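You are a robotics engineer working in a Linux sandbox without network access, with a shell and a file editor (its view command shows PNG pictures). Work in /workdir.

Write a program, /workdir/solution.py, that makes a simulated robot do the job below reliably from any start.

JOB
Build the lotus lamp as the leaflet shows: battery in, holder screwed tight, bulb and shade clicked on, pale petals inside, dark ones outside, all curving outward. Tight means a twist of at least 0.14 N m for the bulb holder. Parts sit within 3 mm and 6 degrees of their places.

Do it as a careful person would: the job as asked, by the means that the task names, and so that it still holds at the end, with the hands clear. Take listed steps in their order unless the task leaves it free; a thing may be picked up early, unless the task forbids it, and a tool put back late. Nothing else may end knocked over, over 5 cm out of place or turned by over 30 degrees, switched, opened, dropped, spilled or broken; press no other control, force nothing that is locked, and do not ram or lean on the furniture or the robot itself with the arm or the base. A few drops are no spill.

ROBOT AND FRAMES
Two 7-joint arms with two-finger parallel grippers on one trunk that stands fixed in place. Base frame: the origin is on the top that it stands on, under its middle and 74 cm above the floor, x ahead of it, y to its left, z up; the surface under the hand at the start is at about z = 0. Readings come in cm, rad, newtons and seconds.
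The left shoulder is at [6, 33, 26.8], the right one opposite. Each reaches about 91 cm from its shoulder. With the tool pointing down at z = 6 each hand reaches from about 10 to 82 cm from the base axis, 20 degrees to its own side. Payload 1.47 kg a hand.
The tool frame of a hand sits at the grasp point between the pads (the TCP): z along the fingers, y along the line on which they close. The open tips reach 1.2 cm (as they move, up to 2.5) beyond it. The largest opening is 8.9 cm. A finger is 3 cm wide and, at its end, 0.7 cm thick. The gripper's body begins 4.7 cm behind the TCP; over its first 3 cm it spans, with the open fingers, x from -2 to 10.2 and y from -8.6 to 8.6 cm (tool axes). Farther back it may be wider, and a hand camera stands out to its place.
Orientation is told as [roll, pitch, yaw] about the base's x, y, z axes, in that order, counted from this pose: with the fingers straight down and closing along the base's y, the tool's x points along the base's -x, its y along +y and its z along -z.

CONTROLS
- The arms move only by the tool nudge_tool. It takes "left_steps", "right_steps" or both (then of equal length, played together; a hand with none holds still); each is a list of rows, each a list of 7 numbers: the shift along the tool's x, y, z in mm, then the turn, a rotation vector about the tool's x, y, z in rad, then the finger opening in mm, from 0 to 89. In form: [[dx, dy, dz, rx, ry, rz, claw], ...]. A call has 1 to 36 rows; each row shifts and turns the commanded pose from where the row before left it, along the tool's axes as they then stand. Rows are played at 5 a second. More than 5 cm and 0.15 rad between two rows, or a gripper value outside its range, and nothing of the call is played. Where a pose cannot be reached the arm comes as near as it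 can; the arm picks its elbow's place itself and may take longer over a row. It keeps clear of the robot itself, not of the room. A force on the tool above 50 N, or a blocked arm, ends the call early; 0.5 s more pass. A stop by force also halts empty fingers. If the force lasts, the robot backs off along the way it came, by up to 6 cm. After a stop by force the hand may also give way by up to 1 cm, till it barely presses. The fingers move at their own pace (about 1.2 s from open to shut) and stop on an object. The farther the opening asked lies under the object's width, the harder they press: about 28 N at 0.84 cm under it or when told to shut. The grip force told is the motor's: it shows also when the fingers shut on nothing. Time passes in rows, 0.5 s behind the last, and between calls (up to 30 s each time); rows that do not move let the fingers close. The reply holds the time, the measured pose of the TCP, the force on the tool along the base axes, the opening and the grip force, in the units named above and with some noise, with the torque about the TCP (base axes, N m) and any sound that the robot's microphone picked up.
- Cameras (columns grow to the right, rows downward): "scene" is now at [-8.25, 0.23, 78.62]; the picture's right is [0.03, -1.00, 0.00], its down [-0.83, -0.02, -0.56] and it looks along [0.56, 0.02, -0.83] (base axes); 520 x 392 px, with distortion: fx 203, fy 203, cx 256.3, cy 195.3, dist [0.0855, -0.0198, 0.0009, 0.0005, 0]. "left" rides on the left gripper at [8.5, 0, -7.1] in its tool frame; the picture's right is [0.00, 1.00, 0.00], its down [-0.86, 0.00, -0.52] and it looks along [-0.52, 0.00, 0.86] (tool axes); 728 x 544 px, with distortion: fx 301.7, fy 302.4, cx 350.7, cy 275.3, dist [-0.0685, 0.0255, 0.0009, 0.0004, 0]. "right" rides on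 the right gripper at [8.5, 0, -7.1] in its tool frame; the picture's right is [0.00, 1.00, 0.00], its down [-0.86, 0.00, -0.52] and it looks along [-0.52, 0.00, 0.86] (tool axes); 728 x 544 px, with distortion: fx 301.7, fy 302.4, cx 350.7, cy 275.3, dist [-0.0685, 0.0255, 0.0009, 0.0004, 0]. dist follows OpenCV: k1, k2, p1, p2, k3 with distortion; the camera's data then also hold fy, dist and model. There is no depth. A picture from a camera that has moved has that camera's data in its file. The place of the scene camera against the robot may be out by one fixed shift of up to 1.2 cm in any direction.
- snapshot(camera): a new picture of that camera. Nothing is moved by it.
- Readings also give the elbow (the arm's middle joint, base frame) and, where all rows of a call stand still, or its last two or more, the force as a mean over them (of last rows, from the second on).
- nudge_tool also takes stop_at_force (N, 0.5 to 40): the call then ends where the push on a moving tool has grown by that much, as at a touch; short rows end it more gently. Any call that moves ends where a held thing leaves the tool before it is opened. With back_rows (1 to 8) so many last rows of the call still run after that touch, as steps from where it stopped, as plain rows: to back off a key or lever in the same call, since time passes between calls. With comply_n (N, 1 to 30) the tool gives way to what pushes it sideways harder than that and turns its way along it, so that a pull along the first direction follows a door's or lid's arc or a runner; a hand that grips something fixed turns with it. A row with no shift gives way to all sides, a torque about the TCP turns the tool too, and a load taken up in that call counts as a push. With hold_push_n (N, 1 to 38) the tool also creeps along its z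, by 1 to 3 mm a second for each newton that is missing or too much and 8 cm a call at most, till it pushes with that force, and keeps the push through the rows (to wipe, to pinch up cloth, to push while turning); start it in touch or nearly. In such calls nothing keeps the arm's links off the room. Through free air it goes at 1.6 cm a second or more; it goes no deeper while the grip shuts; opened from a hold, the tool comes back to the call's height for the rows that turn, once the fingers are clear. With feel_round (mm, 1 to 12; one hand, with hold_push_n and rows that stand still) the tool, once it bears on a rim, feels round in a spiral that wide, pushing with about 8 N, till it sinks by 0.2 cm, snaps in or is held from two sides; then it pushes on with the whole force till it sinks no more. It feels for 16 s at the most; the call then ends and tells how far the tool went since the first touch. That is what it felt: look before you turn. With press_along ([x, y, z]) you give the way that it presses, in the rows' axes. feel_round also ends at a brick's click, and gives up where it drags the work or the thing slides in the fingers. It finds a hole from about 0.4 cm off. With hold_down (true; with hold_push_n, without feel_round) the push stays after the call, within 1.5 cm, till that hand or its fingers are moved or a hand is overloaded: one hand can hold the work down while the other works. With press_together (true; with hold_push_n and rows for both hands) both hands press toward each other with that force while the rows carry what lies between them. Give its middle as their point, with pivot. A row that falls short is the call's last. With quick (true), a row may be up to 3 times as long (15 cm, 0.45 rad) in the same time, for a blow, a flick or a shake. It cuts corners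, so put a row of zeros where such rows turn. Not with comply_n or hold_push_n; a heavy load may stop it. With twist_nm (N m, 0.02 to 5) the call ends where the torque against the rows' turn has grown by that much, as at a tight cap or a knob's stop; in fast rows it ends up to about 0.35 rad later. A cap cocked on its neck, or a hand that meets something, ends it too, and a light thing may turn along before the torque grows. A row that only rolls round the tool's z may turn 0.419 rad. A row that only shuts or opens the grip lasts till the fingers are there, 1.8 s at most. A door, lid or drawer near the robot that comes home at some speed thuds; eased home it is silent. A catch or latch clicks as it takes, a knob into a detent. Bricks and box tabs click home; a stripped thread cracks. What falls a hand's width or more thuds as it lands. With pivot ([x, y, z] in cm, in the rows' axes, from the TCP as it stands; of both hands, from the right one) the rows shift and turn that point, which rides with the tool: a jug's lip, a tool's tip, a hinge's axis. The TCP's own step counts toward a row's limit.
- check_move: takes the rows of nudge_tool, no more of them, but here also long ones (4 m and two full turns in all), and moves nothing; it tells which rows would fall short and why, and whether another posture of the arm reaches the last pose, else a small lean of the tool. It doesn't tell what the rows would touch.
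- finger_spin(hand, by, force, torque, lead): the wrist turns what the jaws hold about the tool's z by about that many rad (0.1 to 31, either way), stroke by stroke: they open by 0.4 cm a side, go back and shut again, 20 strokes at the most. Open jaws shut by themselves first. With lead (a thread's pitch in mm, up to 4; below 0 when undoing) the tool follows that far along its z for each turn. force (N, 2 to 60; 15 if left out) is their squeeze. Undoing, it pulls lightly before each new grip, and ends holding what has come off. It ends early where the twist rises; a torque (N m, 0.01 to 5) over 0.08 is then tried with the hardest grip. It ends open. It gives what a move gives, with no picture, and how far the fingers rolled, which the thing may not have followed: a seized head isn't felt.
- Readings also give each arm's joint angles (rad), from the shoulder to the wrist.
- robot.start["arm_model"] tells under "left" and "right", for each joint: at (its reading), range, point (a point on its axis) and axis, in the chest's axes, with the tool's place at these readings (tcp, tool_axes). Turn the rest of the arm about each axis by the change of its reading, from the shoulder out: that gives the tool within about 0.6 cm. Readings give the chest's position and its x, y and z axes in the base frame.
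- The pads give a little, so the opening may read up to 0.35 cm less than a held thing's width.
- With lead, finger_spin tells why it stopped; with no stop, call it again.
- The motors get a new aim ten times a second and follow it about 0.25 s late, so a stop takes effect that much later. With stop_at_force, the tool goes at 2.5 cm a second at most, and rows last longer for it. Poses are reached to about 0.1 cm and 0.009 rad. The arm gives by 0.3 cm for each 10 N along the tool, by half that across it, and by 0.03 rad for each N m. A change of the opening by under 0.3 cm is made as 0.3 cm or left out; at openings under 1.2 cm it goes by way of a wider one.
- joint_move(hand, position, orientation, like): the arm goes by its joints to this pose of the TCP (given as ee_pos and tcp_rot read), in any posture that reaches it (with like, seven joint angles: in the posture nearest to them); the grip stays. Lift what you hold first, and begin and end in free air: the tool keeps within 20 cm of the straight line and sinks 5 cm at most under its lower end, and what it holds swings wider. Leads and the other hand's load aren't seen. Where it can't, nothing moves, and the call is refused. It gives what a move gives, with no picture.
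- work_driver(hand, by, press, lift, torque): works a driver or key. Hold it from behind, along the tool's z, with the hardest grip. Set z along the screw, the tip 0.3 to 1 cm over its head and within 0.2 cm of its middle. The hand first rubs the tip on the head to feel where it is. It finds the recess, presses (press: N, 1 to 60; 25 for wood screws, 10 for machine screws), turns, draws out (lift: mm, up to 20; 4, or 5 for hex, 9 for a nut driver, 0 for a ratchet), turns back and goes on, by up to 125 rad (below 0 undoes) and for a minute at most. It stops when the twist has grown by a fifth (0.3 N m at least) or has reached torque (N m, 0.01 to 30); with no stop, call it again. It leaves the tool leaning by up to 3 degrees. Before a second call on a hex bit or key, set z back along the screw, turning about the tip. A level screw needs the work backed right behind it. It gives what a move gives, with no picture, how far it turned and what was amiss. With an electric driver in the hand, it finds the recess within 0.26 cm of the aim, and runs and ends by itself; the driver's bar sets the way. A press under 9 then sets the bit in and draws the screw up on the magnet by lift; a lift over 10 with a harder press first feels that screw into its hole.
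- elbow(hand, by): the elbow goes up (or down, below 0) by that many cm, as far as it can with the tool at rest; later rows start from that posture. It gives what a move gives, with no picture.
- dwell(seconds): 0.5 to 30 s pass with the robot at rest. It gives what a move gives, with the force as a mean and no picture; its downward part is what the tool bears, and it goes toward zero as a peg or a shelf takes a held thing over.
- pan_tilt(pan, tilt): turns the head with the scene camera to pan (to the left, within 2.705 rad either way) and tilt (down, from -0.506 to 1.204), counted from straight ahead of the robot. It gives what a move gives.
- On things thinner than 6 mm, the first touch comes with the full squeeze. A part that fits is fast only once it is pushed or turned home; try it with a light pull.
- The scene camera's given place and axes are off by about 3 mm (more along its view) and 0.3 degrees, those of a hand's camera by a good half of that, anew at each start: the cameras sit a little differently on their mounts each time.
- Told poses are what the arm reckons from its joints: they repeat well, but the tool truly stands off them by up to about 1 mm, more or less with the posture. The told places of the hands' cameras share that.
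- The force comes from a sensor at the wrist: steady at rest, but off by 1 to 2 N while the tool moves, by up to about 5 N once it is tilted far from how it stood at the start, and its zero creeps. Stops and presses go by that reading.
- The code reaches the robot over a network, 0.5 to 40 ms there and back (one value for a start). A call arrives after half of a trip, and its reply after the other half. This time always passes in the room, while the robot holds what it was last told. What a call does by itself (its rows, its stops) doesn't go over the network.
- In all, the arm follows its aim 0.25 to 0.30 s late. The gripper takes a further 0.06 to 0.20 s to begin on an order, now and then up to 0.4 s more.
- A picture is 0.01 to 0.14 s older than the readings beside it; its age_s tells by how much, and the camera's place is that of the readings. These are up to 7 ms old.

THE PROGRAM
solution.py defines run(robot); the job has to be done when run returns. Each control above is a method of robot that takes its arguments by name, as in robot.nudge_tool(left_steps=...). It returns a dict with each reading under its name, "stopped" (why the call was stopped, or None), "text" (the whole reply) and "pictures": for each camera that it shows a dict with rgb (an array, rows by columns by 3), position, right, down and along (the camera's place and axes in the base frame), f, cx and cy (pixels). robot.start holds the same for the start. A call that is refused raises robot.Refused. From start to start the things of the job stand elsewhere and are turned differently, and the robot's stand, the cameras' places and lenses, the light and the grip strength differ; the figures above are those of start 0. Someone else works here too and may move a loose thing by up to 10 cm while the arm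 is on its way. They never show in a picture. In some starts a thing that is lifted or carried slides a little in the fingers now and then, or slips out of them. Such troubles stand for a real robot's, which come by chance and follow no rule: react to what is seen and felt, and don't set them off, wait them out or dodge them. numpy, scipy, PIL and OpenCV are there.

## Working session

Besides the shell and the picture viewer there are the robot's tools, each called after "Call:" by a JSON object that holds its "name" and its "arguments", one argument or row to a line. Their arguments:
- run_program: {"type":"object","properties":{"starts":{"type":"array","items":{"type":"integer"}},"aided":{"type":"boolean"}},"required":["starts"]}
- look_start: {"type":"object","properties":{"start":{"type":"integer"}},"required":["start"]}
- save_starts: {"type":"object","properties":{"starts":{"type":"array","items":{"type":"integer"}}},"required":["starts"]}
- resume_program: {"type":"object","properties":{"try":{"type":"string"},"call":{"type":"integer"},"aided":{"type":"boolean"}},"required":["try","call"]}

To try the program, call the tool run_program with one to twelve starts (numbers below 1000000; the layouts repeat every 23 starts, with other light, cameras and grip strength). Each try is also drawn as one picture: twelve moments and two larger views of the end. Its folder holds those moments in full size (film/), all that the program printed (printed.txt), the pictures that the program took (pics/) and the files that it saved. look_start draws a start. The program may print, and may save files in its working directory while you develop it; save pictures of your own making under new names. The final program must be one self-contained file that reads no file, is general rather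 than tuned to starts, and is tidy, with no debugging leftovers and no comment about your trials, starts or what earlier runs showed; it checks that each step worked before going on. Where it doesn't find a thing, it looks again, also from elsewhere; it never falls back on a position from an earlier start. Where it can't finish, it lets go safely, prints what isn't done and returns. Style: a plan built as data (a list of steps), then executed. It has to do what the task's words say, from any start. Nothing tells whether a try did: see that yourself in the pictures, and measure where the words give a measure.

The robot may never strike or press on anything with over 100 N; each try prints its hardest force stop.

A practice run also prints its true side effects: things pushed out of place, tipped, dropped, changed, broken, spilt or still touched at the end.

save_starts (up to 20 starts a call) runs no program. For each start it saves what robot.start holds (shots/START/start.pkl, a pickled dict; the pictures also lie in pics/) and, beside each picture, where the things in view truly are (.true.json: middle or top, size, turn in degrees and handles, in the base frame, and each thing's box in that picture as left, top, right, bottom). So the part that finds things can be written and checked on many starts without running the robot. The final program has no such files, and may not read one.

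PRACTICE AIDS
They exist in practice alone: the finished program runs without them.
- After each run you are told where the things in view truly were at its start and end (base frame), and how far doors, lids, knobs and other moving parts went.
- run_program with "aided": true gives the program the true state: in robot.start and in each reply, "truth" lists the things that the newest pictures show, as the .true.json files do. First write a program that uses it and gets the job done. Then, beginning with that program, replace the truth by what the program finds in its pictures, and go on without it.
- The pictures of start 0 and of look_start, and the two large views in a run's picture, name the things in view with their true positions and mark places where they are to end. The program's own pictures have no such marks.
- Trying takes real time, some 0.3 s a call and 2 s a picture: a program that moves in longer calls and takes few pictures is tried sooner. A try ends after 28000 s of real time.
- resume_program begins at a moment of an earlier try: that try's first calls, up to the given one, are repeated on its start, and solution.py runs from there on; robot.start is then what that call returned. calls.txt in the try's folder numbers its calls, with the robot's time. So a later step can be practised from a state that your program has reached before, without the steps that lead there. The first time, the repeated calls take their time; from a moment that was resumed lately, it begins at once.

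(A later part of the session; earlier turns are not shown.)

```bash
cd /workdir && cat src/35_base.py src/40_kinds.py dev/devlib.py
```

```text
# ---------------------------------------------------------------------------- the lamp's base

SOCKET_TOP, CUP_TOP, BOARD_TOP = 4.68, 5.18, 0.88
SOCKETS = {PALE: [turn(EZ, (k - 2) * np.pi / 4) @ shift(0, 4.62, SOCKET_TOP) for k in range(8)],
           DARK: [turn(EZ, (k - 1.5) * np.pi / 4) @ shift(0, 7.45, SOCKET_TOP) for k in range(8)]}
STANDS = [shift(x, side * y, 2.8) @ turn(EZ, np.pi / 2)
          for side in (-1, 1) for x in (-8.2, 0, 8.2) for y in (20, 28, 36) if x >= 0 or y < 36]


class Rims:
    """The bright rims of the sockets, in the frame of the lamp's base: origin under its middle, x as the robot's."""

    def __init__(self):
        spots, outward = [], []
        for (width, depth), sink, sign in (((2.3, 1.48), 0, 1), ((1.64, 0.84), 0.15, -1)):
            for side in (-1, 1):
                spots += [(s * width / 2, side * depth / 2, -sink) for s in (-0.7, -0.25, 0.25, 0.7)]
                spots += [(side * width / 2, s * depth / 2, -sink) for s in (-0.4, 0.4)]
                outward += [sign * side * EY] * 4 + [sign * side * EX] * 2
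        sockets = SOCKETS[PALE] + SOCKETS[DARK]
        self.spots = np.concatenate([carry(socket, spots) for socket in sockets])
        self.outward = np.concatenate([outward @ socket[:3, :3].T for socket in sockets])
        self.middle = SOCKET_TOP * EZ

    def edges(self, view, _, pose):
        pixels, ahead, out = view.project(carry(pose, [self.spots, self.spots + 0.1 * np.cross(self.outward, EZ),
                                                       self.spots + 0.05 * self.outward]))
        normals = unit(ahead - pixels) @ [[0, 1], [-1, 0]]
        normals *= np.sign(np.sum(normals * (out - pixels), 1, keepdims=True))
        keep = (sample(view.free, pixels) > 0) & (view.colours(pixels)[:, 0] < 0.2)
        return self.spots[keep], pixels[keep], normals[keep], None


RIMS = Rims()


def lattice(*ranges):
    return np.stack(np.meshgrid(*[np.linspace(*span) for span in ranges], indexing='ij'), -1).reshape(-1, len(ranges))


def fixture_points():
    """Points on the base, its sockets, the stands and the leaflet, in the frame of the base."""
    disc = lattice((-9.3, 9.3, 32), (-9.3, 9.3, 32), (2.55, 2.55, 1))
    disc = [disc[np.hypot(disc[:, 0], disc[:, 1]) < 9], [9.25 * heading(a) + 2.45 * EZ for a in np.arange(0, 6.28, 0.05)]]
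    sockets = [carry(pose, lattice((-1.15, 1.15, 5), (-0.74, 0.74, 3), (-1, 0, 2))) for pose in sum(SOCKETS.values(), [])]
    stands = [carry(pose, lattice((-1.38, 1.38, 6), (-1.02, 1.02, 5), (0, 0, 1))) for pose in STANDS]
    cup = [1.9 * heading(a) + CUP_TOP * EZ for a in np.arange(0, 6.28, 0.3)]
    leaflet = [lattice((-15.2 - 0.577 * z, 0, 1), (-21, 21, 57 if z < 8 else 29), (z, 0, 1))
               for z in np.r_[0:8:0.7, 8.7:27:1.5]]
    return np.concatenate(disc + sockets + stands + [cup] + leaflet)


FIXTURES = fixture_points()


def calibrate(base, views):
    """The pose of the base and how each camera sits on its mount, from views of the base by the arms' names."""
    def unpack(values):
        mounts = {name: twist(values[4 + 6 * i:10 + 6 * i]) for i, name in enumerate(views)}
        for name, mount in mounts.items():
            for view in views[name]:
                view.pose = view.told @ mount
        return base @ frame(spin(values[3] * EZ), values[:3]), mounts

    def misfit(values):
        pose = unpack(values)[0]
        errors = [clarity * np.sum((view.project(carry(pose, spots)) - found) * normals, 1)
                  for view, spots, found, normals, clarity in edges]
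        return np.concatenate(errors)

    spread = np.r_[2, 2, 0.08, 0.1, ([0.18] * 3 + [0.003] * 3) * len(views)]
    values = np.zeros(len(spread))
    for reach in (6, 4, 3, 2, 1.5):
        pose, edges = unpack(values)[0], []
        for view in sum(views.values(), []):
            spots, pixels, normals, _ = RIMS.edges(view, RIMS, pose)
            if len(spots):
                offset, clarity = find_edges(view, pixels, normals, None, reach)
                edges.append((view, spots, pixels + offset[:, None] * normals, normals, clarity))
        for _ in range(3):
            error = misfit(values)
            slope = np.array([misfit(values + 0.01 * step) - error for step in np.diag(spread)]) * 100
            weight = 0.1 / (1 + (2 * error / reach) ** 2) ** 2
            values -= spread * np.linalg.solve((slope * weight) @ slope.T + np.eye(len(spread)),
                                               slope @ (weight * error) + values / spread)
    return unpack(values)


# ---------------------------------------------------------------------------- parts and grasps

@dataclass(eq=False)
class Kind:
    """A kind of part and the ways to hold it."""
    name: str
    shape: Shape
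    squeeze: float            # how far under the part's width the fingers are sent
    tips: np.ndarray          # where the fingertips are in the end grasp, the one that the part is fitted with
    width: float              # the part's width there
    sides: list               # other grasps: middle of the pads, closing axis (None: any), width, merit

    is_petal = property(lambda self: isinstance(self.shape, Petal))

    def end_grasps(self, lean=0.0):
        """Tool poses in the part's frame. On a petal the tool may lean in the plane of the blade."""
        centre = self.tips @ shift(z=-1.5)
        return [centre @ turn(EY, lean) @ turn(EZ, roll) @ shift(z=1.5 - tip_reach(self.width))
                for roll in np.arange(0, 6.2, np.pi if self.is_petal else np.pi / 6)]


def round_kind(name, shape, squeeze, tips, width, sides):
    return Kind(name, shape, squeeze, aim(-EZ, EX, tips * EZ), width, [(z * EZ, None, w, 0.0) for z, w in sides])


def petal_kind(name, shape):
    pinch, tip = (shape.section(share)[:3, 3] for share in (0.66, 1))
    sides = [(0.4 * EZ, EX, 1.6, 0.25), (-0.2 * EZ, EX, 1.6, 0.1), (0.4 * EZ, EY, 0.8, 0.0)]
    sides += [(shape.section(share)[:3, 3], EX, 2 * shape.half_width + 0.36, 0.0) for share in (0.35, 0.43)]
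    sides += [(shape.section(share)[:3, 3], shape.section(share)[:3, 1], 0.55, 0.1) for share in (0.2, 0.4)]
    return Kind(name, shape, 0.42, aim(pinch - tip, EX, pinch), 0.55, sides)


BATTERY_KIND = round_kind('battery', BATTERY, 0.7, 1.9, 3.0, [(0.0, 3.0)])
HOLDER_KIND = round_kind('holder', HOLDER, 0.8, 1.6, 4.8, [(-0.2, 4.8)])
BULB_KIND = round_kind('bulb', BULB, 0.5, 1.9, 2.0, [(0.05, 1.6)])
SHADE_KIND = round_kind('shade', SHADE, 0.6, 4.0, 4.5, [(1.9, 4.5), (1.2, 4.5), (0.4, 4.5)])
PALE_KIND, DARK_KIND = petal_kind('pale petal', PALE), petal_kind('dark petal', DARK)


@dataclass(eq=False)
class Thing:
    """A part, where it was last seen."""
    kind: Kind
    pose: np.ndarray
    support: float = 1.0
    views: tuple = ()
    misses: int = 0

    points = property(lambda self: carry(self.pose, self.kind.shape.skin))
    middle = property(lambda self: carry(self.pose, self.kind.shape.middle))


@dataclass
class Grasp:
    pose: np.ndarray
    width: float
    opening: float
    merit: float
    by_end: bool = False


def hand_points(width):
    return np.concatenate([lattice(*[(a, b, int((b - a) / (0.6 if high[2] > -2 else 1.5)) + 2) for a, b in zip(low, high)])
                           for low, high in hand_boxes(width)])


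def second_grasps(kind, hold, width, lean=0.0):
    """The end grasps that stay clear of a hand which holds the part so, with that opening."""
    points = hand_points(width)
    boxes = np.r_[hand_boxes(kind.width), hand_boxes(kind.width + 1.6)]
    return [end for end in kind.end_grasps(lean) if box_gaps(boxes, carry(inverse(hold @ end), points)).min() > 0.1]


def grasp_poses(thing):
    """Ways to take the thing as it lies, whatever is around it."""
    kind, pose = thing.kind, thing.pose
    if pose[2, 2] > (0.8 if kind.is_petal else 0.95):
        for lean in (0, 0.35, -0.35) if kind.is_petal else (0,):
            for end in kind.end_grasps(lean):
                if end[0, 0] >= 0 or not kind.is_petal:
                    yield pose @ end, kind.width, 1.0 - abs(lean), True
        return
    for spot, axis, width, merit in kind.sides:
        if axis is None:
            closings = [spin(angle * pose[:3, 2]) @ unit(np.cross(pose[:3, 2], EZ)) for angle in (0, 0.4, -0.4)]
        else:
            closings = [pose[:3, :3] @ axis]
        for closing, tilt, bite in itertools.product(closings, (0, 0.3, -0.3, 0.6, -0.6), (0.25, 0.45, 0.7, 1.0, 1.4)):
            along = spin(tilt * closing) @ unit(closing[2] * closing - EZ)
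            if along[2] < -0.62:
                origin = carry(pose, spot) + (bite - tip_reach(width)) * along
                yield (aim(along, np.cross(closing, along), origin), width,
                       merit + min(bite, 0.8) - 1.2 * (1 + along[2]) - 0.15 * abs(tilt), False)


def rank_grasps(thing, obstacles, floor):
    """The grasps that have room, best first."""
    own, grasps = thing.points, []
    near = obstacles[np.linalg.norm(obstacles - thing.middle, axis=1) < 22]
    for pose, width, merit, by_end in grasp_poses(thing):
        shut, back = hand_boxes(width), inverse(pose)
        if not by_end and box_gaps(shut, carry(back, own)).min() < -0.12:
            continue
        local = carry(back, near)
        local = local[(local[:, 2] < 3.3) & (np.abs(local[:, 1]) < width / 2 + 2.8 + 4 * (local[:, 2] < -1.2))
                      & (np.abs(local[:, 0]) < np.where(local[:, 2] < -3.9, 11.2, 2.3))]
        for margin in (0.7, 0.4):
            wide = hand_boxes(width + 2 * margin)
            swept = np.stack([np.minimum(shut[:, 0], wide[:, 0]), np.maximum(shut[:, 1], wide[:, 1])], 1)
            corners = carry(pose, lattice((-1.4, 1.4, 3), (-width / 2 - margin - 0.7, width / 2 + margin + 0.7, 4),
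                                          (tip_reach(width), 0, 1)))
            if (corners[:, 2] - floor(corners)).min() < 0.12:
                continue
            swept[:, 0, 2] = -40
            for flip in (np.eye(4), turn(EZ, np.pi)):
                gap = min(margin, box_gaps(swept, carry(flip, local)).min(initial=9))
                if gap > 0.0:
                    grasps.append(Grasp(pose @ flip, width, width + 2 * margin, merit + 1.6 * gap, by_end))
    return sorted(grasps, key=lambda grasp: -grasp.merit)



# ======== development aids (not part of the final program)
import sys, time, pickle, warnings, traceback
warnings.filterwarnings('ignore')
np.set_printoptions(precision=2, suppress=True, linewidth=170)
class Spy:
    """Logs every call to log.txt."""
    def __init__(s, robot):
        s.r = robot; s.start = robot.start; s.Refused = robot.Refused; s.n = 0
        s.out = sys.stdout; sys.stdout = open('log.txt', 'w', buffering=1)
    def __getattr__(s, name):
        f = getattr(s.r, name)
        def g(**k):
            s.n += 1
            try: r = f(**k)
            except s.Refused as e:
                print(f'#{s.n} {name} REFUSED {e}'); raise
            if name == 'snapshot': print(f'#{s.n} snap {k["camera"]}'); return r
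            if 'clock' not in r: return r
            hs = [h for h in ('left', 'right') if h + '_steps' in k or k.get('hand') == h]
            opt = {a: b for a, b in k.items() if not a.endswith('_steps') and a not in ('hand', 'position', 'orientation', 'like')}
            extra = [l for l in r['text'].split('\n') if not l.startswith(('left_', 'right_', 'chest', 'head', 'clock', 'left joints', 'right joints', 'truth'))]
            print(f'#{s.n} t{r["clock"]} {name[:5]}', *[f'{h[0].upper()} {r[h+"_ee_pos"]} {r[h+"_tcp_rot"]} F{r[h+"_wrist_force"]} w{r[h+"_gripper_width"]} g{r[h+"_gripper_force"]}' + (f' q{np.round(r[h+"_joint angles"],1)}' if name=='joint_move' else '') for h in hs], opt or '', ' | '.join(extra)[:330])
            s.last = r
            return r
        return g
def grab(robot, cam, name):
    pic = robot.snapshot(camera=cam)['pictures'][cam]; pickle.dump(pic, open(name + '.pkl', 'wb')); return pic
def crude(base=(44, -3)):
    a, b = np.meshgrid(np.linspace(0, 1, 18), np.linspace(-24, 24, 33))
    leaf = np.c_[(base[0] - 17 - 13.5 * a).ravel(), (base[1] + b).ravel(), (23 * a).ravel()]
    a, b = np.meshgrid(np.arange(28, 66, 2.), np.arange(-46, 46, 2.))
    return cKDTree(np.r_[leaf, np.c_[a.ravel(), b.ravel(), np.full(a.size, 4.5)]])
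```

```bash
cd /workdir && cat dev/xlib.py && cat dev/x4.py && cat dev/x5.py && cat dev/off.py
```

```text
def snap(arm,name):
    v=arm.look();pickle.dump((v,arm.pose,arm.width,arm.other.pose,arm.other.width) and dict(v.__dict__,tool=arm.pose,other=arm.other.pose),open(name+'.pkl','wb'));return v
def watch(c,along,down): return aim(along,np.cross(down,along),c)@inverse(CAMERA)
class X:
    def __init__(s,robot):
        s.robot=Spy(robot);s.b=Body(s.robot);s.L,s.R=s.b.arms['left'],s.b.arms['right'];s.base=shift(43.97,-3.05)
        s.fix=carry(s.base,FIXTURES);s.obs=np.r_[s.fix,lattice((28,66,20),(-46,46,47),(3.5,0,1))];s.b.obstacles=cKDTree(s.obs)
    def floor(s,p): return np.where((abs(p[:,1]+3)<44.5)&(abs(p[:,0]-46)<19),.82,0)
    def park(s,a): a.travel(tool_pose((40,36*a.side,30),yaw=a.side*0.8))
    def measure(s,a,th,tag):
        vs=[]
        for i,d in enumerate(((-5,-4),(5,4))):
            c=th.middle+(*d,21);gs=[watch(c,th.middle-c,heading(z))@turn(EY,0) for z in np.arange(0,6.2,np.pi/4)];g=gs[a.effort(gs).argmin()]
            a.travel(g,opening=8.9);vs.append(snap(a,f'{tag}_l{i}'))
        T,sup=refine(th.kind.shape,th.pose,vs,(12,8,5,3,2,2));print('RES',tag,'moved',apart(T,th.pose),sup,T[:3,3],T[:3,2]);th.pose=T;th.views=vs
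    def pick(s,a,th,tag,extra=np.zeros((0,3))):
        gs=rank_grasps(th,np.r_[s.fix,extra],s.floor)
        for g in gs:
            if (g.by_end or second_grasps(th.kind,inverse(g.pose)@th.pose,g.width)) and np.isfinite(a.postures([g.pose])[1]).any(): break
        print('RES',tag,len(gs),'grasp',carry(inverse(th.pose),g.pose[:3,3]),g.pose[:3,2],g.width,g.opening,g.merit)
        a.travel(g.pose@shift(z=-8),[g.pose],opening=g.opening);snap(a,tag+'_hover');a.slide(g.pose@shift(z=-3));print('RES short',a.feel(g.pose,5))
        a.grip(g.width-th.kind.squeeze);print('RES grip',a.width,a.grip_force);a.held=Thing(th.kind,inverse(a.pose)@th.pose);a.slide(shift(z=12)@g.pose);return g
    def hand(s,a,g,tag):
        t=a.other;k=a.held.kind;hold=a.held.pose;ends=second_grasps(k,hold,g.width);best=(np.inf,)
        for e in(0.55,0.8):
            d=np.array([0,-a.side*np.cos(e),np.sin(e)]);A=aim(d,-EZ);Bm=aim(-(hold@k.tips)[:3,2],EZ,(hold@k.tips)[:3,3]);M=shift(44,-3+a.side*12,22)@A@inverse(Bm)
            ca=a.postures([M])[1].min();ct=t.postures([M@hold@x for x in ends])[1].min(1)+[2*abs((hold@x)[1,1])*(not k.is_petal) for x in ends]
            if ca+ct.min()<best[0]:best=(ca+ct.min(),M,ends[ct.argmin()])
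        _,M,end=best;print('RES meet',best[0],len(ends))
        a.travel(M);P=a.pose@hold;t.travel(P@end@shift(z=-7),[P@end],opening=k.width+1.6)
        vs=[snap(a,tag+'_g0'),snap(t,tag+'_t0')];P2,sup=refine(k.shape,P,vs,(12,8,5,3,2,2));print('RES inhand',apart(P,P2),sup);np.save(tag+'_P0',P2)
        t.slide(P2@end@shift(z=-4));print('RES short',t.feel(P2@end,4,0.6));t.grip(max(k.width-k.squeeze,.15));print('RES grip',t.width,t.grip_force)
        a.grip(g.width+1.5);a.held=None;a.slide(a.target@shift(z=-3));a.slide(a.target@shift(z=-5),opening=8.9)
        vs=[snap(a,tag+'_g1'),snap(t,tag+'_t1')];P3,sup=refine(k.shape,P2,vs,(10,7,5,3,2,2));print('RES after',apart(P2,P3),sup);np.save(tag+'_P1',P3)
        t.held=Thing(k,inverse(t.pose)@P3);s.park(a);return t
    def over(s,a,P,tag,high=9):
        k=a.held.kind;hold=a.held.pose
        Ps=[P] if k.is_petal else [P@turn(EZ,x) for x in np.arange(0,6.2,.5)]
        c=a.postures([x@inverse(hold) for x in Ps]);c=(c[1]+0.2*abs(c[0][...,6])).min(1);P=Ps[c.argmin()]
        a.travel(shift(z=high)@P@inverse(hold),[P@inverse(hold)]);a.slide(shift(z=1.2)@P@inverse(hold));v=snap(a,tag+'_over')
        B,sup=refine(RIMS,s.base,[v],(4,3,2,1.5),(.3,.3,.001,.001,.001,.005),RIMS.edges);h,s2=refine(k.shape,hold,[v.within(a.pose,.04)],(4,3,2),(.1,.02));print('RES base',B[:3,3],sup,'hold',apart(h,hold),s2)
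        a.held.pose=h;return B@inverse(s.base)@P
    def at(s,a,tag): P=a.pose@a.held.pose;print('RES',tag,'part at',carry(inverse(s.base),P[:3,3]),'F',a.force,'T',a.torque,'w',a.width,a.grip_force)
    def leave(s,a,tag):
        a.grip(a.width+1.2);a.held=None;a.slide(shift(z=8)@a.target);snap(a,tag+'_done')
    def calib(s,arms):
        vs={}
        for a in arms:
            if abs(a.other.pose[1,3])<30: s.park(a.other)
            vs[a.name]=[]
            for i,(yaw,p) in enumerate(((1.6,0),(3.14,.3),(-1.6,0))):
                T=tool_pose((0,0,0),pitch=p,yaw=yaw*a.side);C=T@CAMERA;T[:3,3]=s.base[:3,3]+(0,0,4.6)-20*carry(frame(C[:3,:3]),unit([0,-.25,1]))-C[:3,3]
                a.travel(T,opening=8.9);vs[a.name].append(snap(a,f'cal_{a.name}{i}'))
        s.base,m=calibrate(s.base,vs);print('RES base',s.base[:3,3],unspin(s.base[:3,:3]))
        for a in arms: a.mount=m[a.name];print('RES mount',a.mount[:3,3],unspin(a.mount[:3,:3])*57.3,[refine(RIMS,s.base,[v],(2,1.5),(.3,.3,.001,.001,.001,.005),RIMS.edges)[0][:2,3] for v in vs[a.name]])
        pickle.dump((s.base,m),open('/workdir/dev/cal0.pk','wb'))
    def load(s):
        s.base,m=pickle.load(open('/workdir/dev/cal0.pk','rb'))
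        for a in(s.L,s.R):a.mount=m[a.name]
def truth_pose(t,k,sg=1):
    y=np.radians(t['yaw']); R=spin(EZ*y)@spin(EX*np.radians(t['tilt'])*sg)
    return frame(R,np.array(t['centre'])-R@k.shape.middle)
def run(robot):
    x=X(robot);L,R=x.L,x.R;x.park(L);tr=robot.start['truth']
    pale=[Thing(PALE_KIND,truth_pose(t,PALE_KIND)) for t in tr if 'pale' in t['name']]
    for n,(i,k) in enumerate(((5,4),(4,2),(3,7))):
        th=pale[i];tag=f'p{n}';x.measure(R,th,tag);g=x.pick(R,th,tag,np.concatenate([o.points for o in pale if o is not th]));a=x.hand(R,g,tag)
        P=x.over(a,x.base@SOCKETS[PALE][k],tag,11);H=inverse(a.held.pose);a.slide(shift(z=1.2)@P@H)
        for z in(-0.6,-1.4,-2.6):
            a.feel(shift(z=z)@P@H,5,3,.15);x.at(a,f'{tag} {z}')
        snap(a,tag+'_in');x.leave(a,tag);x.obs=np.r_[x.obs,carry(shift(z=-2.1)@P,PALE.skin)];x.b.obstacles=cKDTree(x.obs)
        x.measure(a,Thing(PALE_KIND,shift(z=-2.1)@P),tag+'in');x.park(a)
def truth_pose(t,k,sg=1):
    y=np.radians(t['yaw']); R=spin(EZ*y)@spin(EX*np.radians(t['tilt'])*sg)
    return frame(R,np.array(t['centre'])-R@k.shape.middle)
def run(robot):
    x=X(robot);L,R=x.L,x.R;x.load();x.base[2,3]=0;x.park(R)
    x.obs=np.r_[x.obs,carry(x.base@shift(z=4.07),HOLDER.skin),carry(shift(44,25,.9)@turn(EZ,np.pi/2),DARK.skin)];x.b.obstacles=cKDTree(x.obs)
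    ring=np.array([(58.4-.0+1.2*np.cos(a),18.5+1.2*np.sin(a),1.8) for a in np.arange(0,6.2,.4)])
    for tag,th,z0,z1,F in(('bulb',Thing(BULB_KIND,aim((-.6,.79,.1),EZ,(60.5,13.95,1.6))),8.07,-1.2,(5,14)),('shade',Thing(SHADE_KIND,aim((-.48,.88,0),EZ,(61.77,25.9,3.1))),8.07,-1.6,(5,14))):
        x.measure(L,th,tag);g=x.pick(L,th,tag,ring);a=x.hand(L,g,tag)
        P=x.over(a,x.base@shift(z=z0),tag,7);H=inverse(a.held.pose);a.slide(shift(z=1.2)@P@H)
        for f in F:
            a.feel(shift(z=z1)@P@H,f,3,.15);x.at(a,f'{tag} {f}')
        snap(a,tag+'_in');x.leave(a,tag);x.measure(a,Thing(th.kind,shift(z=-.75)@P),tag+'in');x.park(a)
"""offline helpers: loads src/*.py"""
import glob,pickle,sys,time,json
for _f in sorted(glob.glob('/workdir/src/*.py')): exec(compile(open(_f).read(),_f,'exec'))
from scipy.optimize import least_squares
np.set_printoptions(precision=2,suppress=True,linewidth=180)
def pk(f): return pickle.load(open(f,'rb'))
def vw(f,mount=np.eye(4),cut=328):
    v=View(pk('/workdir/runs/'+f+'.pkl'),mount); v.free[cut:]=0; v.framed=v.free; v.name=f; return v
def dpose(d): return frame(spin(d[3:6]),d[:3])
def show(v,items,half=(90,70),sc=2,c=None):
    if c is None: c=v.project(carry(items[0][1],items[0][0].middle))
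    x0,y0=np.clip(np.array(c)-half,0,np.array([728,544])-2*np.array(half)).astype(int)
    im=cv2.resize(v.rgb[y0:y0+2*half[1],x0:x0+2*half[0],::-1],None,fx=sc,fy=sc,interpolation=cv2.INTER_CUBIC)
    for it in items:
        for u in (outline(v,it[0],it[1])[1]-[x0,y0]+.5)*sc-.5: cv2.circle(im,(int(u[0]*16),int(u[1]*16)),12,it[2] if len(it)>2 else (0,255,0),-1,cv2.LINE_AA,4)
    return im
def mont(ims,cols,out='a'):
    h=max(i.shape[0] for i in ims);w=max(i.shape[1] for i in ims)
    ims=[cv2.copyMakeBorder(i,0,h-i.shape[0],0,w-i.shape[1],0) for i in ims]
    while len(ims)%cols: ims.append(np.zeros_like(ims[0]))
    cv2.imwrite(f'/workdir/v/{out}.png',np.vstack([np.hstack(ims[i:i+cols]) for i in range(0,len(ims),cols)]))
def fit_shape(make,x,sig,groups,iters=(8,6,4,3,2,2,2),psig=(3,3,3,.5,.5,.5)):
    """groups: [(pose,[views])]; returns x, poses"""
    x=np.array(x,float);x0=x.copy();poses=[g[0] for g in groups];n=len(x)
    for reach in iters:
        sh=make(x);obs=[];(ed,shr)=sh.mark_edges;mid=shift(*sh.middle)
        for gi,(g,T) in enumerate(zip(groups,poses)):
            for v in g[1]:
                m,p,nr,mat=outline(v,sh,T)
                if len(m)==0: continue
                m=cKDTree(sh.marks).query(m)[1]
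                d,w=find_edges(v,p,nr,mat,reach);obs.append((gi,v,ed[m],shr[m],p+d[:,None]*nr,nr,w))
        def res(y):
            P=make(y[:n]).points;r=[]
            for gi,v,e,s,t,nr,w in obs:
                T=poses[gi]@mid@dpose(y[n+6*gi:])@inverse(mid);r.append(w*((v.project(carry(T,P[e[:,0]]*(1-s)+P[e[:,1]]*s))-t)*nr).sum(1))
            return np.r_[np.concatenate(r),.3*(y[:n]-x0)/sig,.3*y[n:]/np.tile(psig,len(poses))]
        s=least_squares(res,np.r_[x,np.zeros(6*len(poses))],loss='cauchy',f_scale=reach/4,max_nfev=12);x=s.x[:n]
        poses=[T@mid@dpose(s.x[n+6*i:])@inverse(mid) for i,T in enumerate(poses)]
    print(np.round(x,2).tolist(),'med',np.median(abs(s.fun)))
    return x,poses
def tri(vs,uvs):
    A=np.zeros((3,3));b=np.zeros(3)
    for v,uv in zip(vs,uvs):
        d=v.rays([uv])[0];M=np.eye(3)-np.outer(d,d);A+=M;b+=M@v.place
    return np.linalg.solve(A,b)
def lv(f,w=None,w2=None):
    d=pk(f if f.startswith('/') else '/workdir/runs/'+f+'.pkl');v=View.__new__(View);v.__dict__.update(d);v.tint=np.zeros(3,np.float32) if 'tint' not in d else d['tint']
    if 'hands' not in d:
        v.framed=np.zeros_like(v.free);v.framed[5:495,5:-5]=1;v.hands=[];v.slack=.06;v.add_hand(v.tool,w or 8.9,True)
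        if w2: v.add_hand(v.other,w2,False)
    v.name=f;return v
```

```bash
cd /workdir && cat dev/t_base.py && cat runs/013_start0/log.txt | cut -c1-220 | head -120; ls runs/013_start0
```

```text
from off import *
def find_base(v):
    res=3;X,Y=np.meshgrid(np.arange(20,70,1/res),np.arange(-30,30,1/res),indexing='ij');uv=v.project(np.stack([X,Y,X*0+SOCKET_TOP],-1))
    m=likeness(v.colours(uv),'brass')*np.clip(v.colours(uv)[...,2]-3.3,0,1.5);best=(-1,)
    for a in np.radians(np.arange(-20,23,5)):
        t=np.zeros((61,61),np.float32);p=np.round(carry(turn(EZ,a),RIMS.spots)[:,:2]*res+30).astype(int);t[p[:,0],p[:,1]]=1
        r=cv2.matchTemplate(m,cv2.GaussianBlur(t,(0,0),.7),cv2.TM_CCOEFF);i=np.unravel_index(r.argmax(),r.shape)
        if r.max()>best[0]:best=(r.max(),shift(X[i[0]+30,0],Y[0,i[1]+30])@turn(EZ,a))
    return best
for s in range(23):
    d=pk(f'../shots/{s}/start.pkl');vs=[View(d['pictures'][c]) for c in('left','right')]
    for v in vs:v.free[328:]=0
    sc,T=find_base(vs[0]);T2,sup=refine(RIMS,T,vs,(4,3,2,1.5,1.5),(1,1,1,.001,.001,.1),RIMS.edges)
    print(s,round(sc),T[:3,3],T2[:3,3],np.degrees(unspin(T2[:3,:3])),round(sup,2),d['chest position'])
#1 t186.6 joint R [39.97, -35.96, 30.02] [0.003, -0.002, -0.803] F[-0.2, 0.7, 0.4] w8.27 g0.0 q[ 0.5 -0.5 -0.5  2.3 -0.2  1.4 -2.2]  
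#2 t188.5 joint L [56.38, 17.2, 13.43] [-0.244, 0.347, 1.482] F[-0.7, -0.1, -0.2] w8.89 g0.0 q[ 0.5  0.2 -0.3  2.2  0.7  0.6 -1.9]  
#3 t189.3 nudge L [56.39, 17.22, 13.48] [-0.248, 0.348, 1.48] F[-0.7, -0.2, -0.1] w8.89 g0.2  
#4 snap left
#5 t192.3 joint L [58.23, 18.08, 13.64] [0.194, 0.302, -3.084] F[-0.6, 0.0, -0.3] w8.89 g0.1 q[ 0.6  0.2 -0.3  2.2  0.4  0.4  0. ]  
#6 snap left
RES bulb moved (np.float64(0.19859237461376705), np.float64(0.16395569514462763)) 0.6265646836339074 [60.52 13.8   1.73] [-0.59  0.8   0.08]
RES bulb 20 grasp [1.77 0.29 0.19] [ 0.  0. -1.] 1.6 3.0 1.8199999999999998
#7 t196.0 joint L [60.49, 13.84, 11.52] [-0.004, -0.002, -0.934] F[-0.4, -0.1, 0.0] w8.89 g0.1 q[ 0.6  0.5 -0.3  1.7  0.2  0.9  2.4]  
#8 t197.6 nudge L [60.48, 13.85, 11.51] [-0.003, -0.001, -0.936] F[-0.5, -0.1, 0.0] w3.0 g0.1  
#9 snap left
#10 t198.6 nudge L [60.51, 13.87, 6.49] [-0.003, 0.0, -0.934] F[-0.5, -0.1, 0.1] w3.0 g0.1  
#11 t201.4 nudge L [60.49, 13.85, 3.48] [-0.003, 0.0, -0.934] F[-0.5, 0.0, 0.1] w3.0 g0.0 {'stop_at_force': 5} 
RES short 0.0
#12 t203.3 nudge L [60.48, 13.85, 3.47] [-0.003, 0.0, -0.934] F[-0.5, -0.1, 0.2] w1.56 g16.6  
RES grip 1.56 16.6
#13 t204.5 nudge L [60.44, 13.89, 15.45] [-0.004, 0.0, -0.936] F[-0.6, 0.2, 0.0] w1.56 g16.8  
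RES meet 1.555414559327868 5
#14 t210.2 joint L [44.0, 11.45, 21.95] [-0.001, 0.723, 1.571] F[-1.0, -0.2, -0.3] w1.56 g16.8 q[ 0.6 -0.2 -0.3  2.4  0.8  0.9 -1.9]  
#15 t214.3 joint R [44.01, 2.39, 28.8] [-0.647, -0.461, 2.613] F[-0.4, 0.2, -1.0] w8.27 g0.0 q[ 0.6 -0.1 -0.   2.2  0.9  0.8  0.7]  
#16 t215.7 nudge R [44.0, 2.42, 28.8] [-0.647, -0.461, 2.613] F[-0.2, 0.2, -0.6] w3.55 g0.1  
#17 snap left
#18 snap right
RES inhand (np.float64(0.5380020122437816), np.float64(0.03266118603713614)) 0.4284957956070375
#19 t216.6 nudge R [44.01, 4.43, 27.18] [-0.637, -0.47, 2.581] F[-0.4, -0.4, -0.3] w3.55 g0.0  
#20 t219.1 nudge R [44.03, 7.24, 24.29] [-0.637, -0.47, 2.579] F[-0.6, -0.2, -0.8] w3.55 g0.2 {'stop_at_force': 4} 
RES short 0.0
#21 t220.9 nudge R [43.97, 7.21, 24.25] [-0.628, -0.473, 2.579] F[-2.8, -2.3, -0.5] w1.91 g15.8  
RES grip 1.91 15.8
#22 t222.1 nudge L [44.03, 11.48, 21.95] [-0.002, 0.725, 1.564] F[-1.0, -0.2, -0.3] w3.08 g0.1  
#23 t222.9 nudge L [43.96, 13.45, 24.23] [0.0, 0.725, 1.573] F[-0.9, -0.1, -0.4] w3.08 g0.1  
#24 t224.4 nudge L [44.03, 16.75, 27.98] [-0.005, 0.724, 1.564] F[-0.7, -0.2, -0.2] w8.85 g0.0  
#25 snap left
#26 snap right
RES after (np.float64(0.37494642742824896), np.float64(0.15823765585595645)) 0.2834314597448853
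#27 t226.7 nudge L [39.95, 36.0, 30.03] [0.002, 0.004, 0.805] F[-0.5, -0.1, 0.0] w8.85 g0.1  
#28 t229.1 joint R [43.61, -3.5, 19.66] [0.063, 0.133, -2.177] F[-0.4, 0.3, 0.2] w1.91 g16.1 q[ 0.6 -0.   0.1  2.2 -0.   0.8 -0.3]  
#29 t230.2 nudge R [43.61, -3.43, 13.87] [0.061, 0.133, -2.177] F[-0.2, 0.3, 0.1] w1.91 g16.5  
#30 snap right
RES base [43.99 -2.98  0.  ] 0.7296838083450684 hold (np.float64(0.04250340488819967), np.float64(0.001237244497237066)) 0.35938350160018234
#31 t231.0 nudge R [43.61, -3.44, 13.89] [0.061, 0.133, -2.177] F[-0.3, 0.5, -0.1] w1.91 g16.2  
#32 t233.9 nudge R [43.57, -3.36, 12.73] [0.061, 0.133, -2.177] F[-0.2, 0.5, 0.4] w1.91 g16.3 {'stop_at_force': 5} stopped in row 12 (right hand): the force on the tool changed by as much as was asked; the commanded pose
RES bulb 5 part at [-0.01  0.03  8.15] F [-0.2  0.5  0.4] T [-0.03 -0.03 -0.01] w 1.91 16.3
#33 t236.3 nudge R [43.67, -3.34, 12.54] [0.059, 0.145, -2.187] F[-0.1, 0.3, 0.0] w1.91 g15.2 {'stop_at_force': 14} stopped in row 9 (right hand): the force on the tool changed by as much as was asked; the commanded pose
RES bulb 14 part at [0.12 0.1  7.97] F [-0.1  0.3  0. ] T [-0.03  0.   -0.02] w 1.91 15.2
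#34 snap right
#35 t237.6 nudge R [43.57, -3.35, 12.58] [0.061, 0.145, -2.185] F[-0.5, 0.4, 0.1] w3.08 g0.0  
#36 t238.7 nudge R [43.52, -3.38, 20.63] [0.06, 0.141, -2.185] F[0.0, 0.1, 0.0] w3.08 g0.0  
#37 snap right
#38 t242.0 joint R [43.98, -7.69, 20.78] [0.33, 0.487, -0.626] F[-0.4, 0.5, -0.5] w3.08 g0.0 q[ 0.5 -0.  -0.1  2.2  0.7  1.  -2.5]  
#39 t243.6 nudge R [43.98, -7.68, 20.77] [0.33, 0.487, -0.626] F[-0.3, 0.2, -0.5] w8.89 g0.1  
#40 snap right
#41 t245.7 nudge R [46.8, -4.44, 21.28] [-0.248, 0.347, -1.658] F[0.1, 0.3, -0.4] w8.89 g0.1  
#42 snap right
RES bulbin moved (np.float64(0.3522143841756842), np.float64(0.04177712490389781)) 0.6486571833724724 [44.12 -2.93  7.64] [-0.03 -0.01  1.  ]
#43 t247.5 joint R [40.0, -35.98, 30.0] [0.005, 0.002, -0.797] F[0.2, 0.0, 0.1] w8.89 g0.1 q[ 0.5 -0.5 -0.5  2.3 -0.2  1.4 -2.2]  
#44 t249.3 nudge L [57.37, 30.37, 14.7] [-0.244, 0.348, 1.489] F[-0.5, -0.4, 0.3] w8.85 g0.0  
#45 snap left
#46 t252.2 joint L [59.28, 31.06, 14.9] [0.199, 0.306, -3.079] F[-0.8, -0.1, 0.2] w8.85 g0.1 q[ 0.5  0.2 -0.5  2.2  0.5  0.5 -0.4]  
#47 snap left
RES shade moved (np.float64(0.1924681453815667), np.float64(0.10707895055696863)) 0.7005063296530845 [61.81 25.75  2.99] [-0.48  0.88  0.02]
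RES shade 416 grasp [1.32 0.14 1.92] [ 0.  0. -1.] 4.5 5.9 1.92
#48 t256.0 joint L [60.88, 27.35, 12.35] [0.0, 0.004, -1.066] F[-0.5, 0.0, 0.1] w8.85 g0.0 q[ 0.6  0.4 -0.5  1.8  0.3  0.9  2. ]  
#49 t257.4 nudge L [60.87, 27.36, 12.34] [0.0, 0.004, -1.066] F[-0.5, 0.0, 0.1] w5.85 g0.1  
#50 snap left
#51 t258.4 nudge L [60.92, 27.39, 7.38] [0.0, 0.004, -1.066] F[-0.5, 0.1, 0.3] w5.85 g0.1  
#52 t261.2 nudge L [60.92, 27.42, 4.33] [0.0, 0.004, -1.066] F[-0.5, 0.0, 0.2] w5.85 g0.0 {'stop_at_force': 5} 
RES short 0.0
#53 t262.4 nudge L [60.93, 27.42, 4.34] [0.0, 0.004, -1.066] F[-0.6, -0.1, 0.4] w4.25 g17.6  
RES grip 4.25 17.6
#54 t263.6 nudge L [60.81, 27.47, 16.31] [0.0, 0.005, -1.066] F[-0.6, -0.2, -0.3] w4.25 g18.4  
RES meet 1.4885589667274761 5
#55 t269.0 joint L [44.01, 11.37, 21.39] [0.007, 0.787, 1.576] F[-1.0, -0.3, -0.3] w4.25 g17.9 q[ 0.7 -0.2 -0.5  2.4  0.9  0.9 -1.9]  
#56 t272.9 joint R [44.08, 2.54, 28.67] [-0.661, -0.428, 2.661] F[-0.6, -0.2, -1.2] w8.89 g0.0 q[ 0.6 -0.1 -0.1  2.2  0.9  0.8  0.6]  
#57 t274.1 nudge R [44.09, 2.53, 28.67] [-0.661, -0.428, 2.661] F[-0.6, -0.2, -0.9] w6.08 g0.1  
#58 snap left
#59 snap right
RES inhand (np.float64(0.1014509240134664), np.float64(0.10862137181528583)) 0.6796629896682949
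#60 t275.0 nudge R [44.2, 4.45, 26.51] [-0.707, -0.377, 2.763] F[-0.5, -0.2, -0.9] w6.08 g0.1  
#61 t277.8 nudge R [44.09, 7.34, 23.61] [-0.707, -0.377, 2.761] F[-0.4, 0.5, -0.6] w6.08 g0.1 {'stop_at_force': 4} 
RES short 0.0
#62 t279.2 nudge R [44.09, 7.33, 23.72] [-0.707, -0.377, 2.761] F[-1.1, -0.6, -0.4] w4.33 g18.1  
RES grip 4.33 18.1
#63 t280.4 nudge L [43.98, 11.39, 21.37] [-0.003, 0.785, 1.569] F[-0.9, -0.4, -0.1] w5.97 g0.2  
#64 t281.1 nudge L [43.97, 13.54, 23.56] [-0.007, 0.785, 1.567] F[-1.1, -0.2, 0.3] w5.97 g0.1  
#65 t282.1 nudge L [43.95, 17.06, 27.05] [-0.002, 0.787, 1.571] F[-1.5, -0.3, -0.3] w8.89 g0.1  
#66 snap left
#67 snap right
RES after (np.float64(0.22682876653042344), np.float64(0.08188100953113094)) 0.4791281773247629
#68 t284.4 nudge L [39.98, 36.09, 30.04] [0.0, 0.005, 0.801] F[-0.8, -0.3, 0.4] w8.89 g0.0  
#69 t287.0 nudge R [44.34, -3.18, 21.2] [-0.059, -0.058, -2.719] F[-0.4, -0.3, -0.1] w4.33 g17.2  
#70 t287.9 nudge R [44.34, -3.18, 15.4] [-0.059, -0.056, -2.721] F[-0.4, 0.0, -0.4] w4.33 g17.8  
#71 snap right
RES base [43.98 -3.01  0.  ] 0.6565992948242586 hold (np.float64(0.026221924318172506), np.float64(0.0013947405948660206)) 0.49442239363681906
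#72 t288.8 nudge R [44.29, -3.19, 15.35] [-0.059, -0.058, -2.73] F[-0.1, -0.3, -0.1] w4.33 g17.3  
#73 t292.5 nudge R [44.4, -3.17, 13.55] [-0.059, -0.058, -2.73] F[-0.5, -0.1, 2.2] w4.33 g17.0 {'stop_at_force': 5} stopped in row 16 (right hand): the force on the tool changed by as much as was asked; the commanded pos
RES shade 5 part at [0.04 0.01 7.44] F [-0.5 -0.1  2.2] T [-0.05 -0.02 -0.01] w 4.33 17.0
#74 t294.5 nudge R [44.35, -3.12, 13.41] [-0.057, -0.049, -2.73] F[-3.6, -2.2, 15.2] w4.33 g17.9 {'stop_at_force': 14} 
RES shade 14 part at [0.05 0.07 7.3 ] F [-3.6 -2.2 15.2] T [-0.13 -0.05 -0.02] w 4.33 17.9
#75 snap right
#76 t296.4 nudge R [44.34, -3.11, 13.51] [-0.057, -0.049, -2.73] F[0.0, 0.1, -0.2] w5.54 g0.1  
#77 t297.4 nudge R [44.24, -3.29, 20.51] [-0.061, -0.052, -2.73] F[-0.1, -0.2, -0.4] w5.54 g0.0  
#78 snap right
#79 t301.1 joint R [41.2, -1.52, 22.3] [-0.248, 0.352, 1.487] F[-0.2, 0.2, 0.3] w5.54 g0.0 q[ 0.9  0.1  0.   1.9 -0.4  1.3  2.7]  
#80 t302.5 nudge R [41.2, -1.54, 22.3] [-0.246, 0.344, 1.487] F[-0.3, 0.0, -0.2] w8.89 g0.0  
#81 snap right
#82 t305.2 joint R [43.09, -0.79, 22.45] [0.197, 0.305, -3.082] F[-0.3, 0.0, 0.5] w8.89 g0.1 q[ 0.8  0.   0.1  2.1 -0.4  1.   1. ]  
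#83 snap right
RES shadein moved (np.float64(0.2504896466173469), np.float64(0.09196744463200747)) 0.9037216816916646 [43.94 -2.95  7.08] [ 0. -0.  1.]
#84 t309.7 joint R [40.03, -35.99, 30.02] [0.001, -0.001, -0.801] F[-0.4, -0.1, 0.0] w8.89 g0.1 q[ 0.5 -0.5 -0.5  2.3 -0.2  1.4 -2.2]  
bulb_P0.npy
bulb_P1.npy
bulb_done.pkl
bulb_g0.pkl
bulb_g1.pkl
bulb_hover.pkl
bulb_in.pkl
bulb_l0.pkl
bulb_l1.pkl
bulb_over.pkl
bulb_t0.pkl
bulb_t1.pkl
bulbin_l0.pkl
bulbin_l1.pkl
calls.txt
film
film.png
log.txt
pics
printed.txt
shade_P0.npy
shade_P1.npy
shade_done.pkl
shade_g0.pkl
shade_g1.pkl
shade_hover.pkl
shade_in.pkl
shade_l0.pkl
shade_l1.pkl
shade_over.pkl
shade_t0.pkl
shade_t1.pkl
shadein_l0.pkl
shadein_l1.pkl
solution.py
```

View /workdir/start0/pics/000_left.png

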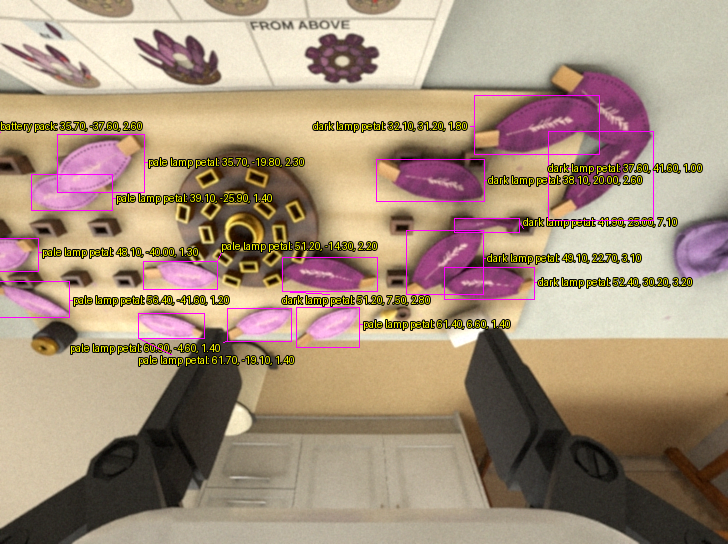

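```bash
cd /workdir && cut -c1-110 runs/013_start0/calls.txt | sed -n '58,100p'; cat runs/013_start0/printed.txt | head -30; cat dev/x3.py; cat mk.sh
```

```text
58 116.4 s finger_spin
59 158.1 s finger_spin
60 182.1 s finger_spin
61 183.4 s nudge_tool
62 184.4 s nudge_tool
63 186.6 s joint_move
64 188.5 s joint_move
65 189.3 s nudge_tool
66 189.3 s snapshot
67 192.3 s joint_move
68 192.3 s snapshot
69 196.0 s joint_move
70 197.6 s nudge_tool
71 197.6 s snapshot
72 198.6 s nudge_tool
73 201.4 s nudge_tool
74 203.3 s nudge_tool
75 204.5 s nudge_tool
76 210.2 s joint_move
77 214.3 s joint_move
78 215.7 s nudge_tool
79 215.7 s snapshot
80 215.7 s snapshot
81 216.6 s nudge_tool
82 219.1 s nudge_tool
83 220.9 s nudge_tool
84 222.1 s nudge_tool
85 222.9 s nudge_tool
86 224.4 s nudge_tool
87 224.5 s snapshot
88 224.5 s snapshot
89 226.7 s nudge_tool
90 229.1 s joint_move
91 230.2 s nudge_tool
92 230.2 s snapshot
93 231.0 s nudge_tool
94 233.9 s nudge_tool
95 236.3 s nudge_tool
96 236.4 s snapshot
97 237.6 s nudge_tool
98 238.7 s nudge_tool
99 238.8 s snapshot
100 242.0 s joint_move
def run(robot):
    x=X(robot);L,R=x.L,x.R;x.calib([L,R])
    th=Thing(BATTERY_KIND,shift(35.67,-37.75,.82));x.measure(R,th,'bat');th.pose=shift(*th.middle[:2],.82);g=x.pick(R,th,'bat')
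    P=x.over(R,x.base@shift(z=CUP_TOP),'bat');R.slide(shift(z=1.2)@P@inverse(R.held.pose));R.feel(shift(z=-1.7)@P@inverse(R.held.pose),5,3);x.at(R,'bat');x.leave(R,'bat')
    th=Thing(BATTERY_KIND,x.base@shift(z=2.6));x.measure(R,th,'batin')
    th=Thing(HOLDER_KIND,shift(63.35,-39.9,.82));x.measure(R,th,'hol');th.pose=shift(*th.middle[:2],.82);g=x.pick(R,th,'hol')
    P=x.over(R,x.base@shift(z=6.0),'hol');R.slide(shift(z=1.2)@P@inverse(R.held.pose));R.feel(shift(z=-2.8)@P@inverse(R.held.pose),5,4);x.at(R,'hol');snap(R,'hol_on')
    for i in range(3):
        r=x.b.call('finger_spin',hand='right',by=9.0,force=25,torque=0.2,lead=2.0);R.target=R.pose;x.at(R,'spin')
        if 'twist' in r['text'] and i: break
    R.opening=R.width;x.leave(R,'hol');th=Thing(HOLDER_KIND,x.base@shift(z=3.6));x.measure(R,th,'holin')
#!/bin/bash
cd /workdir; cat "$@" > solution.py; python3 -m py_compile solution.py
```

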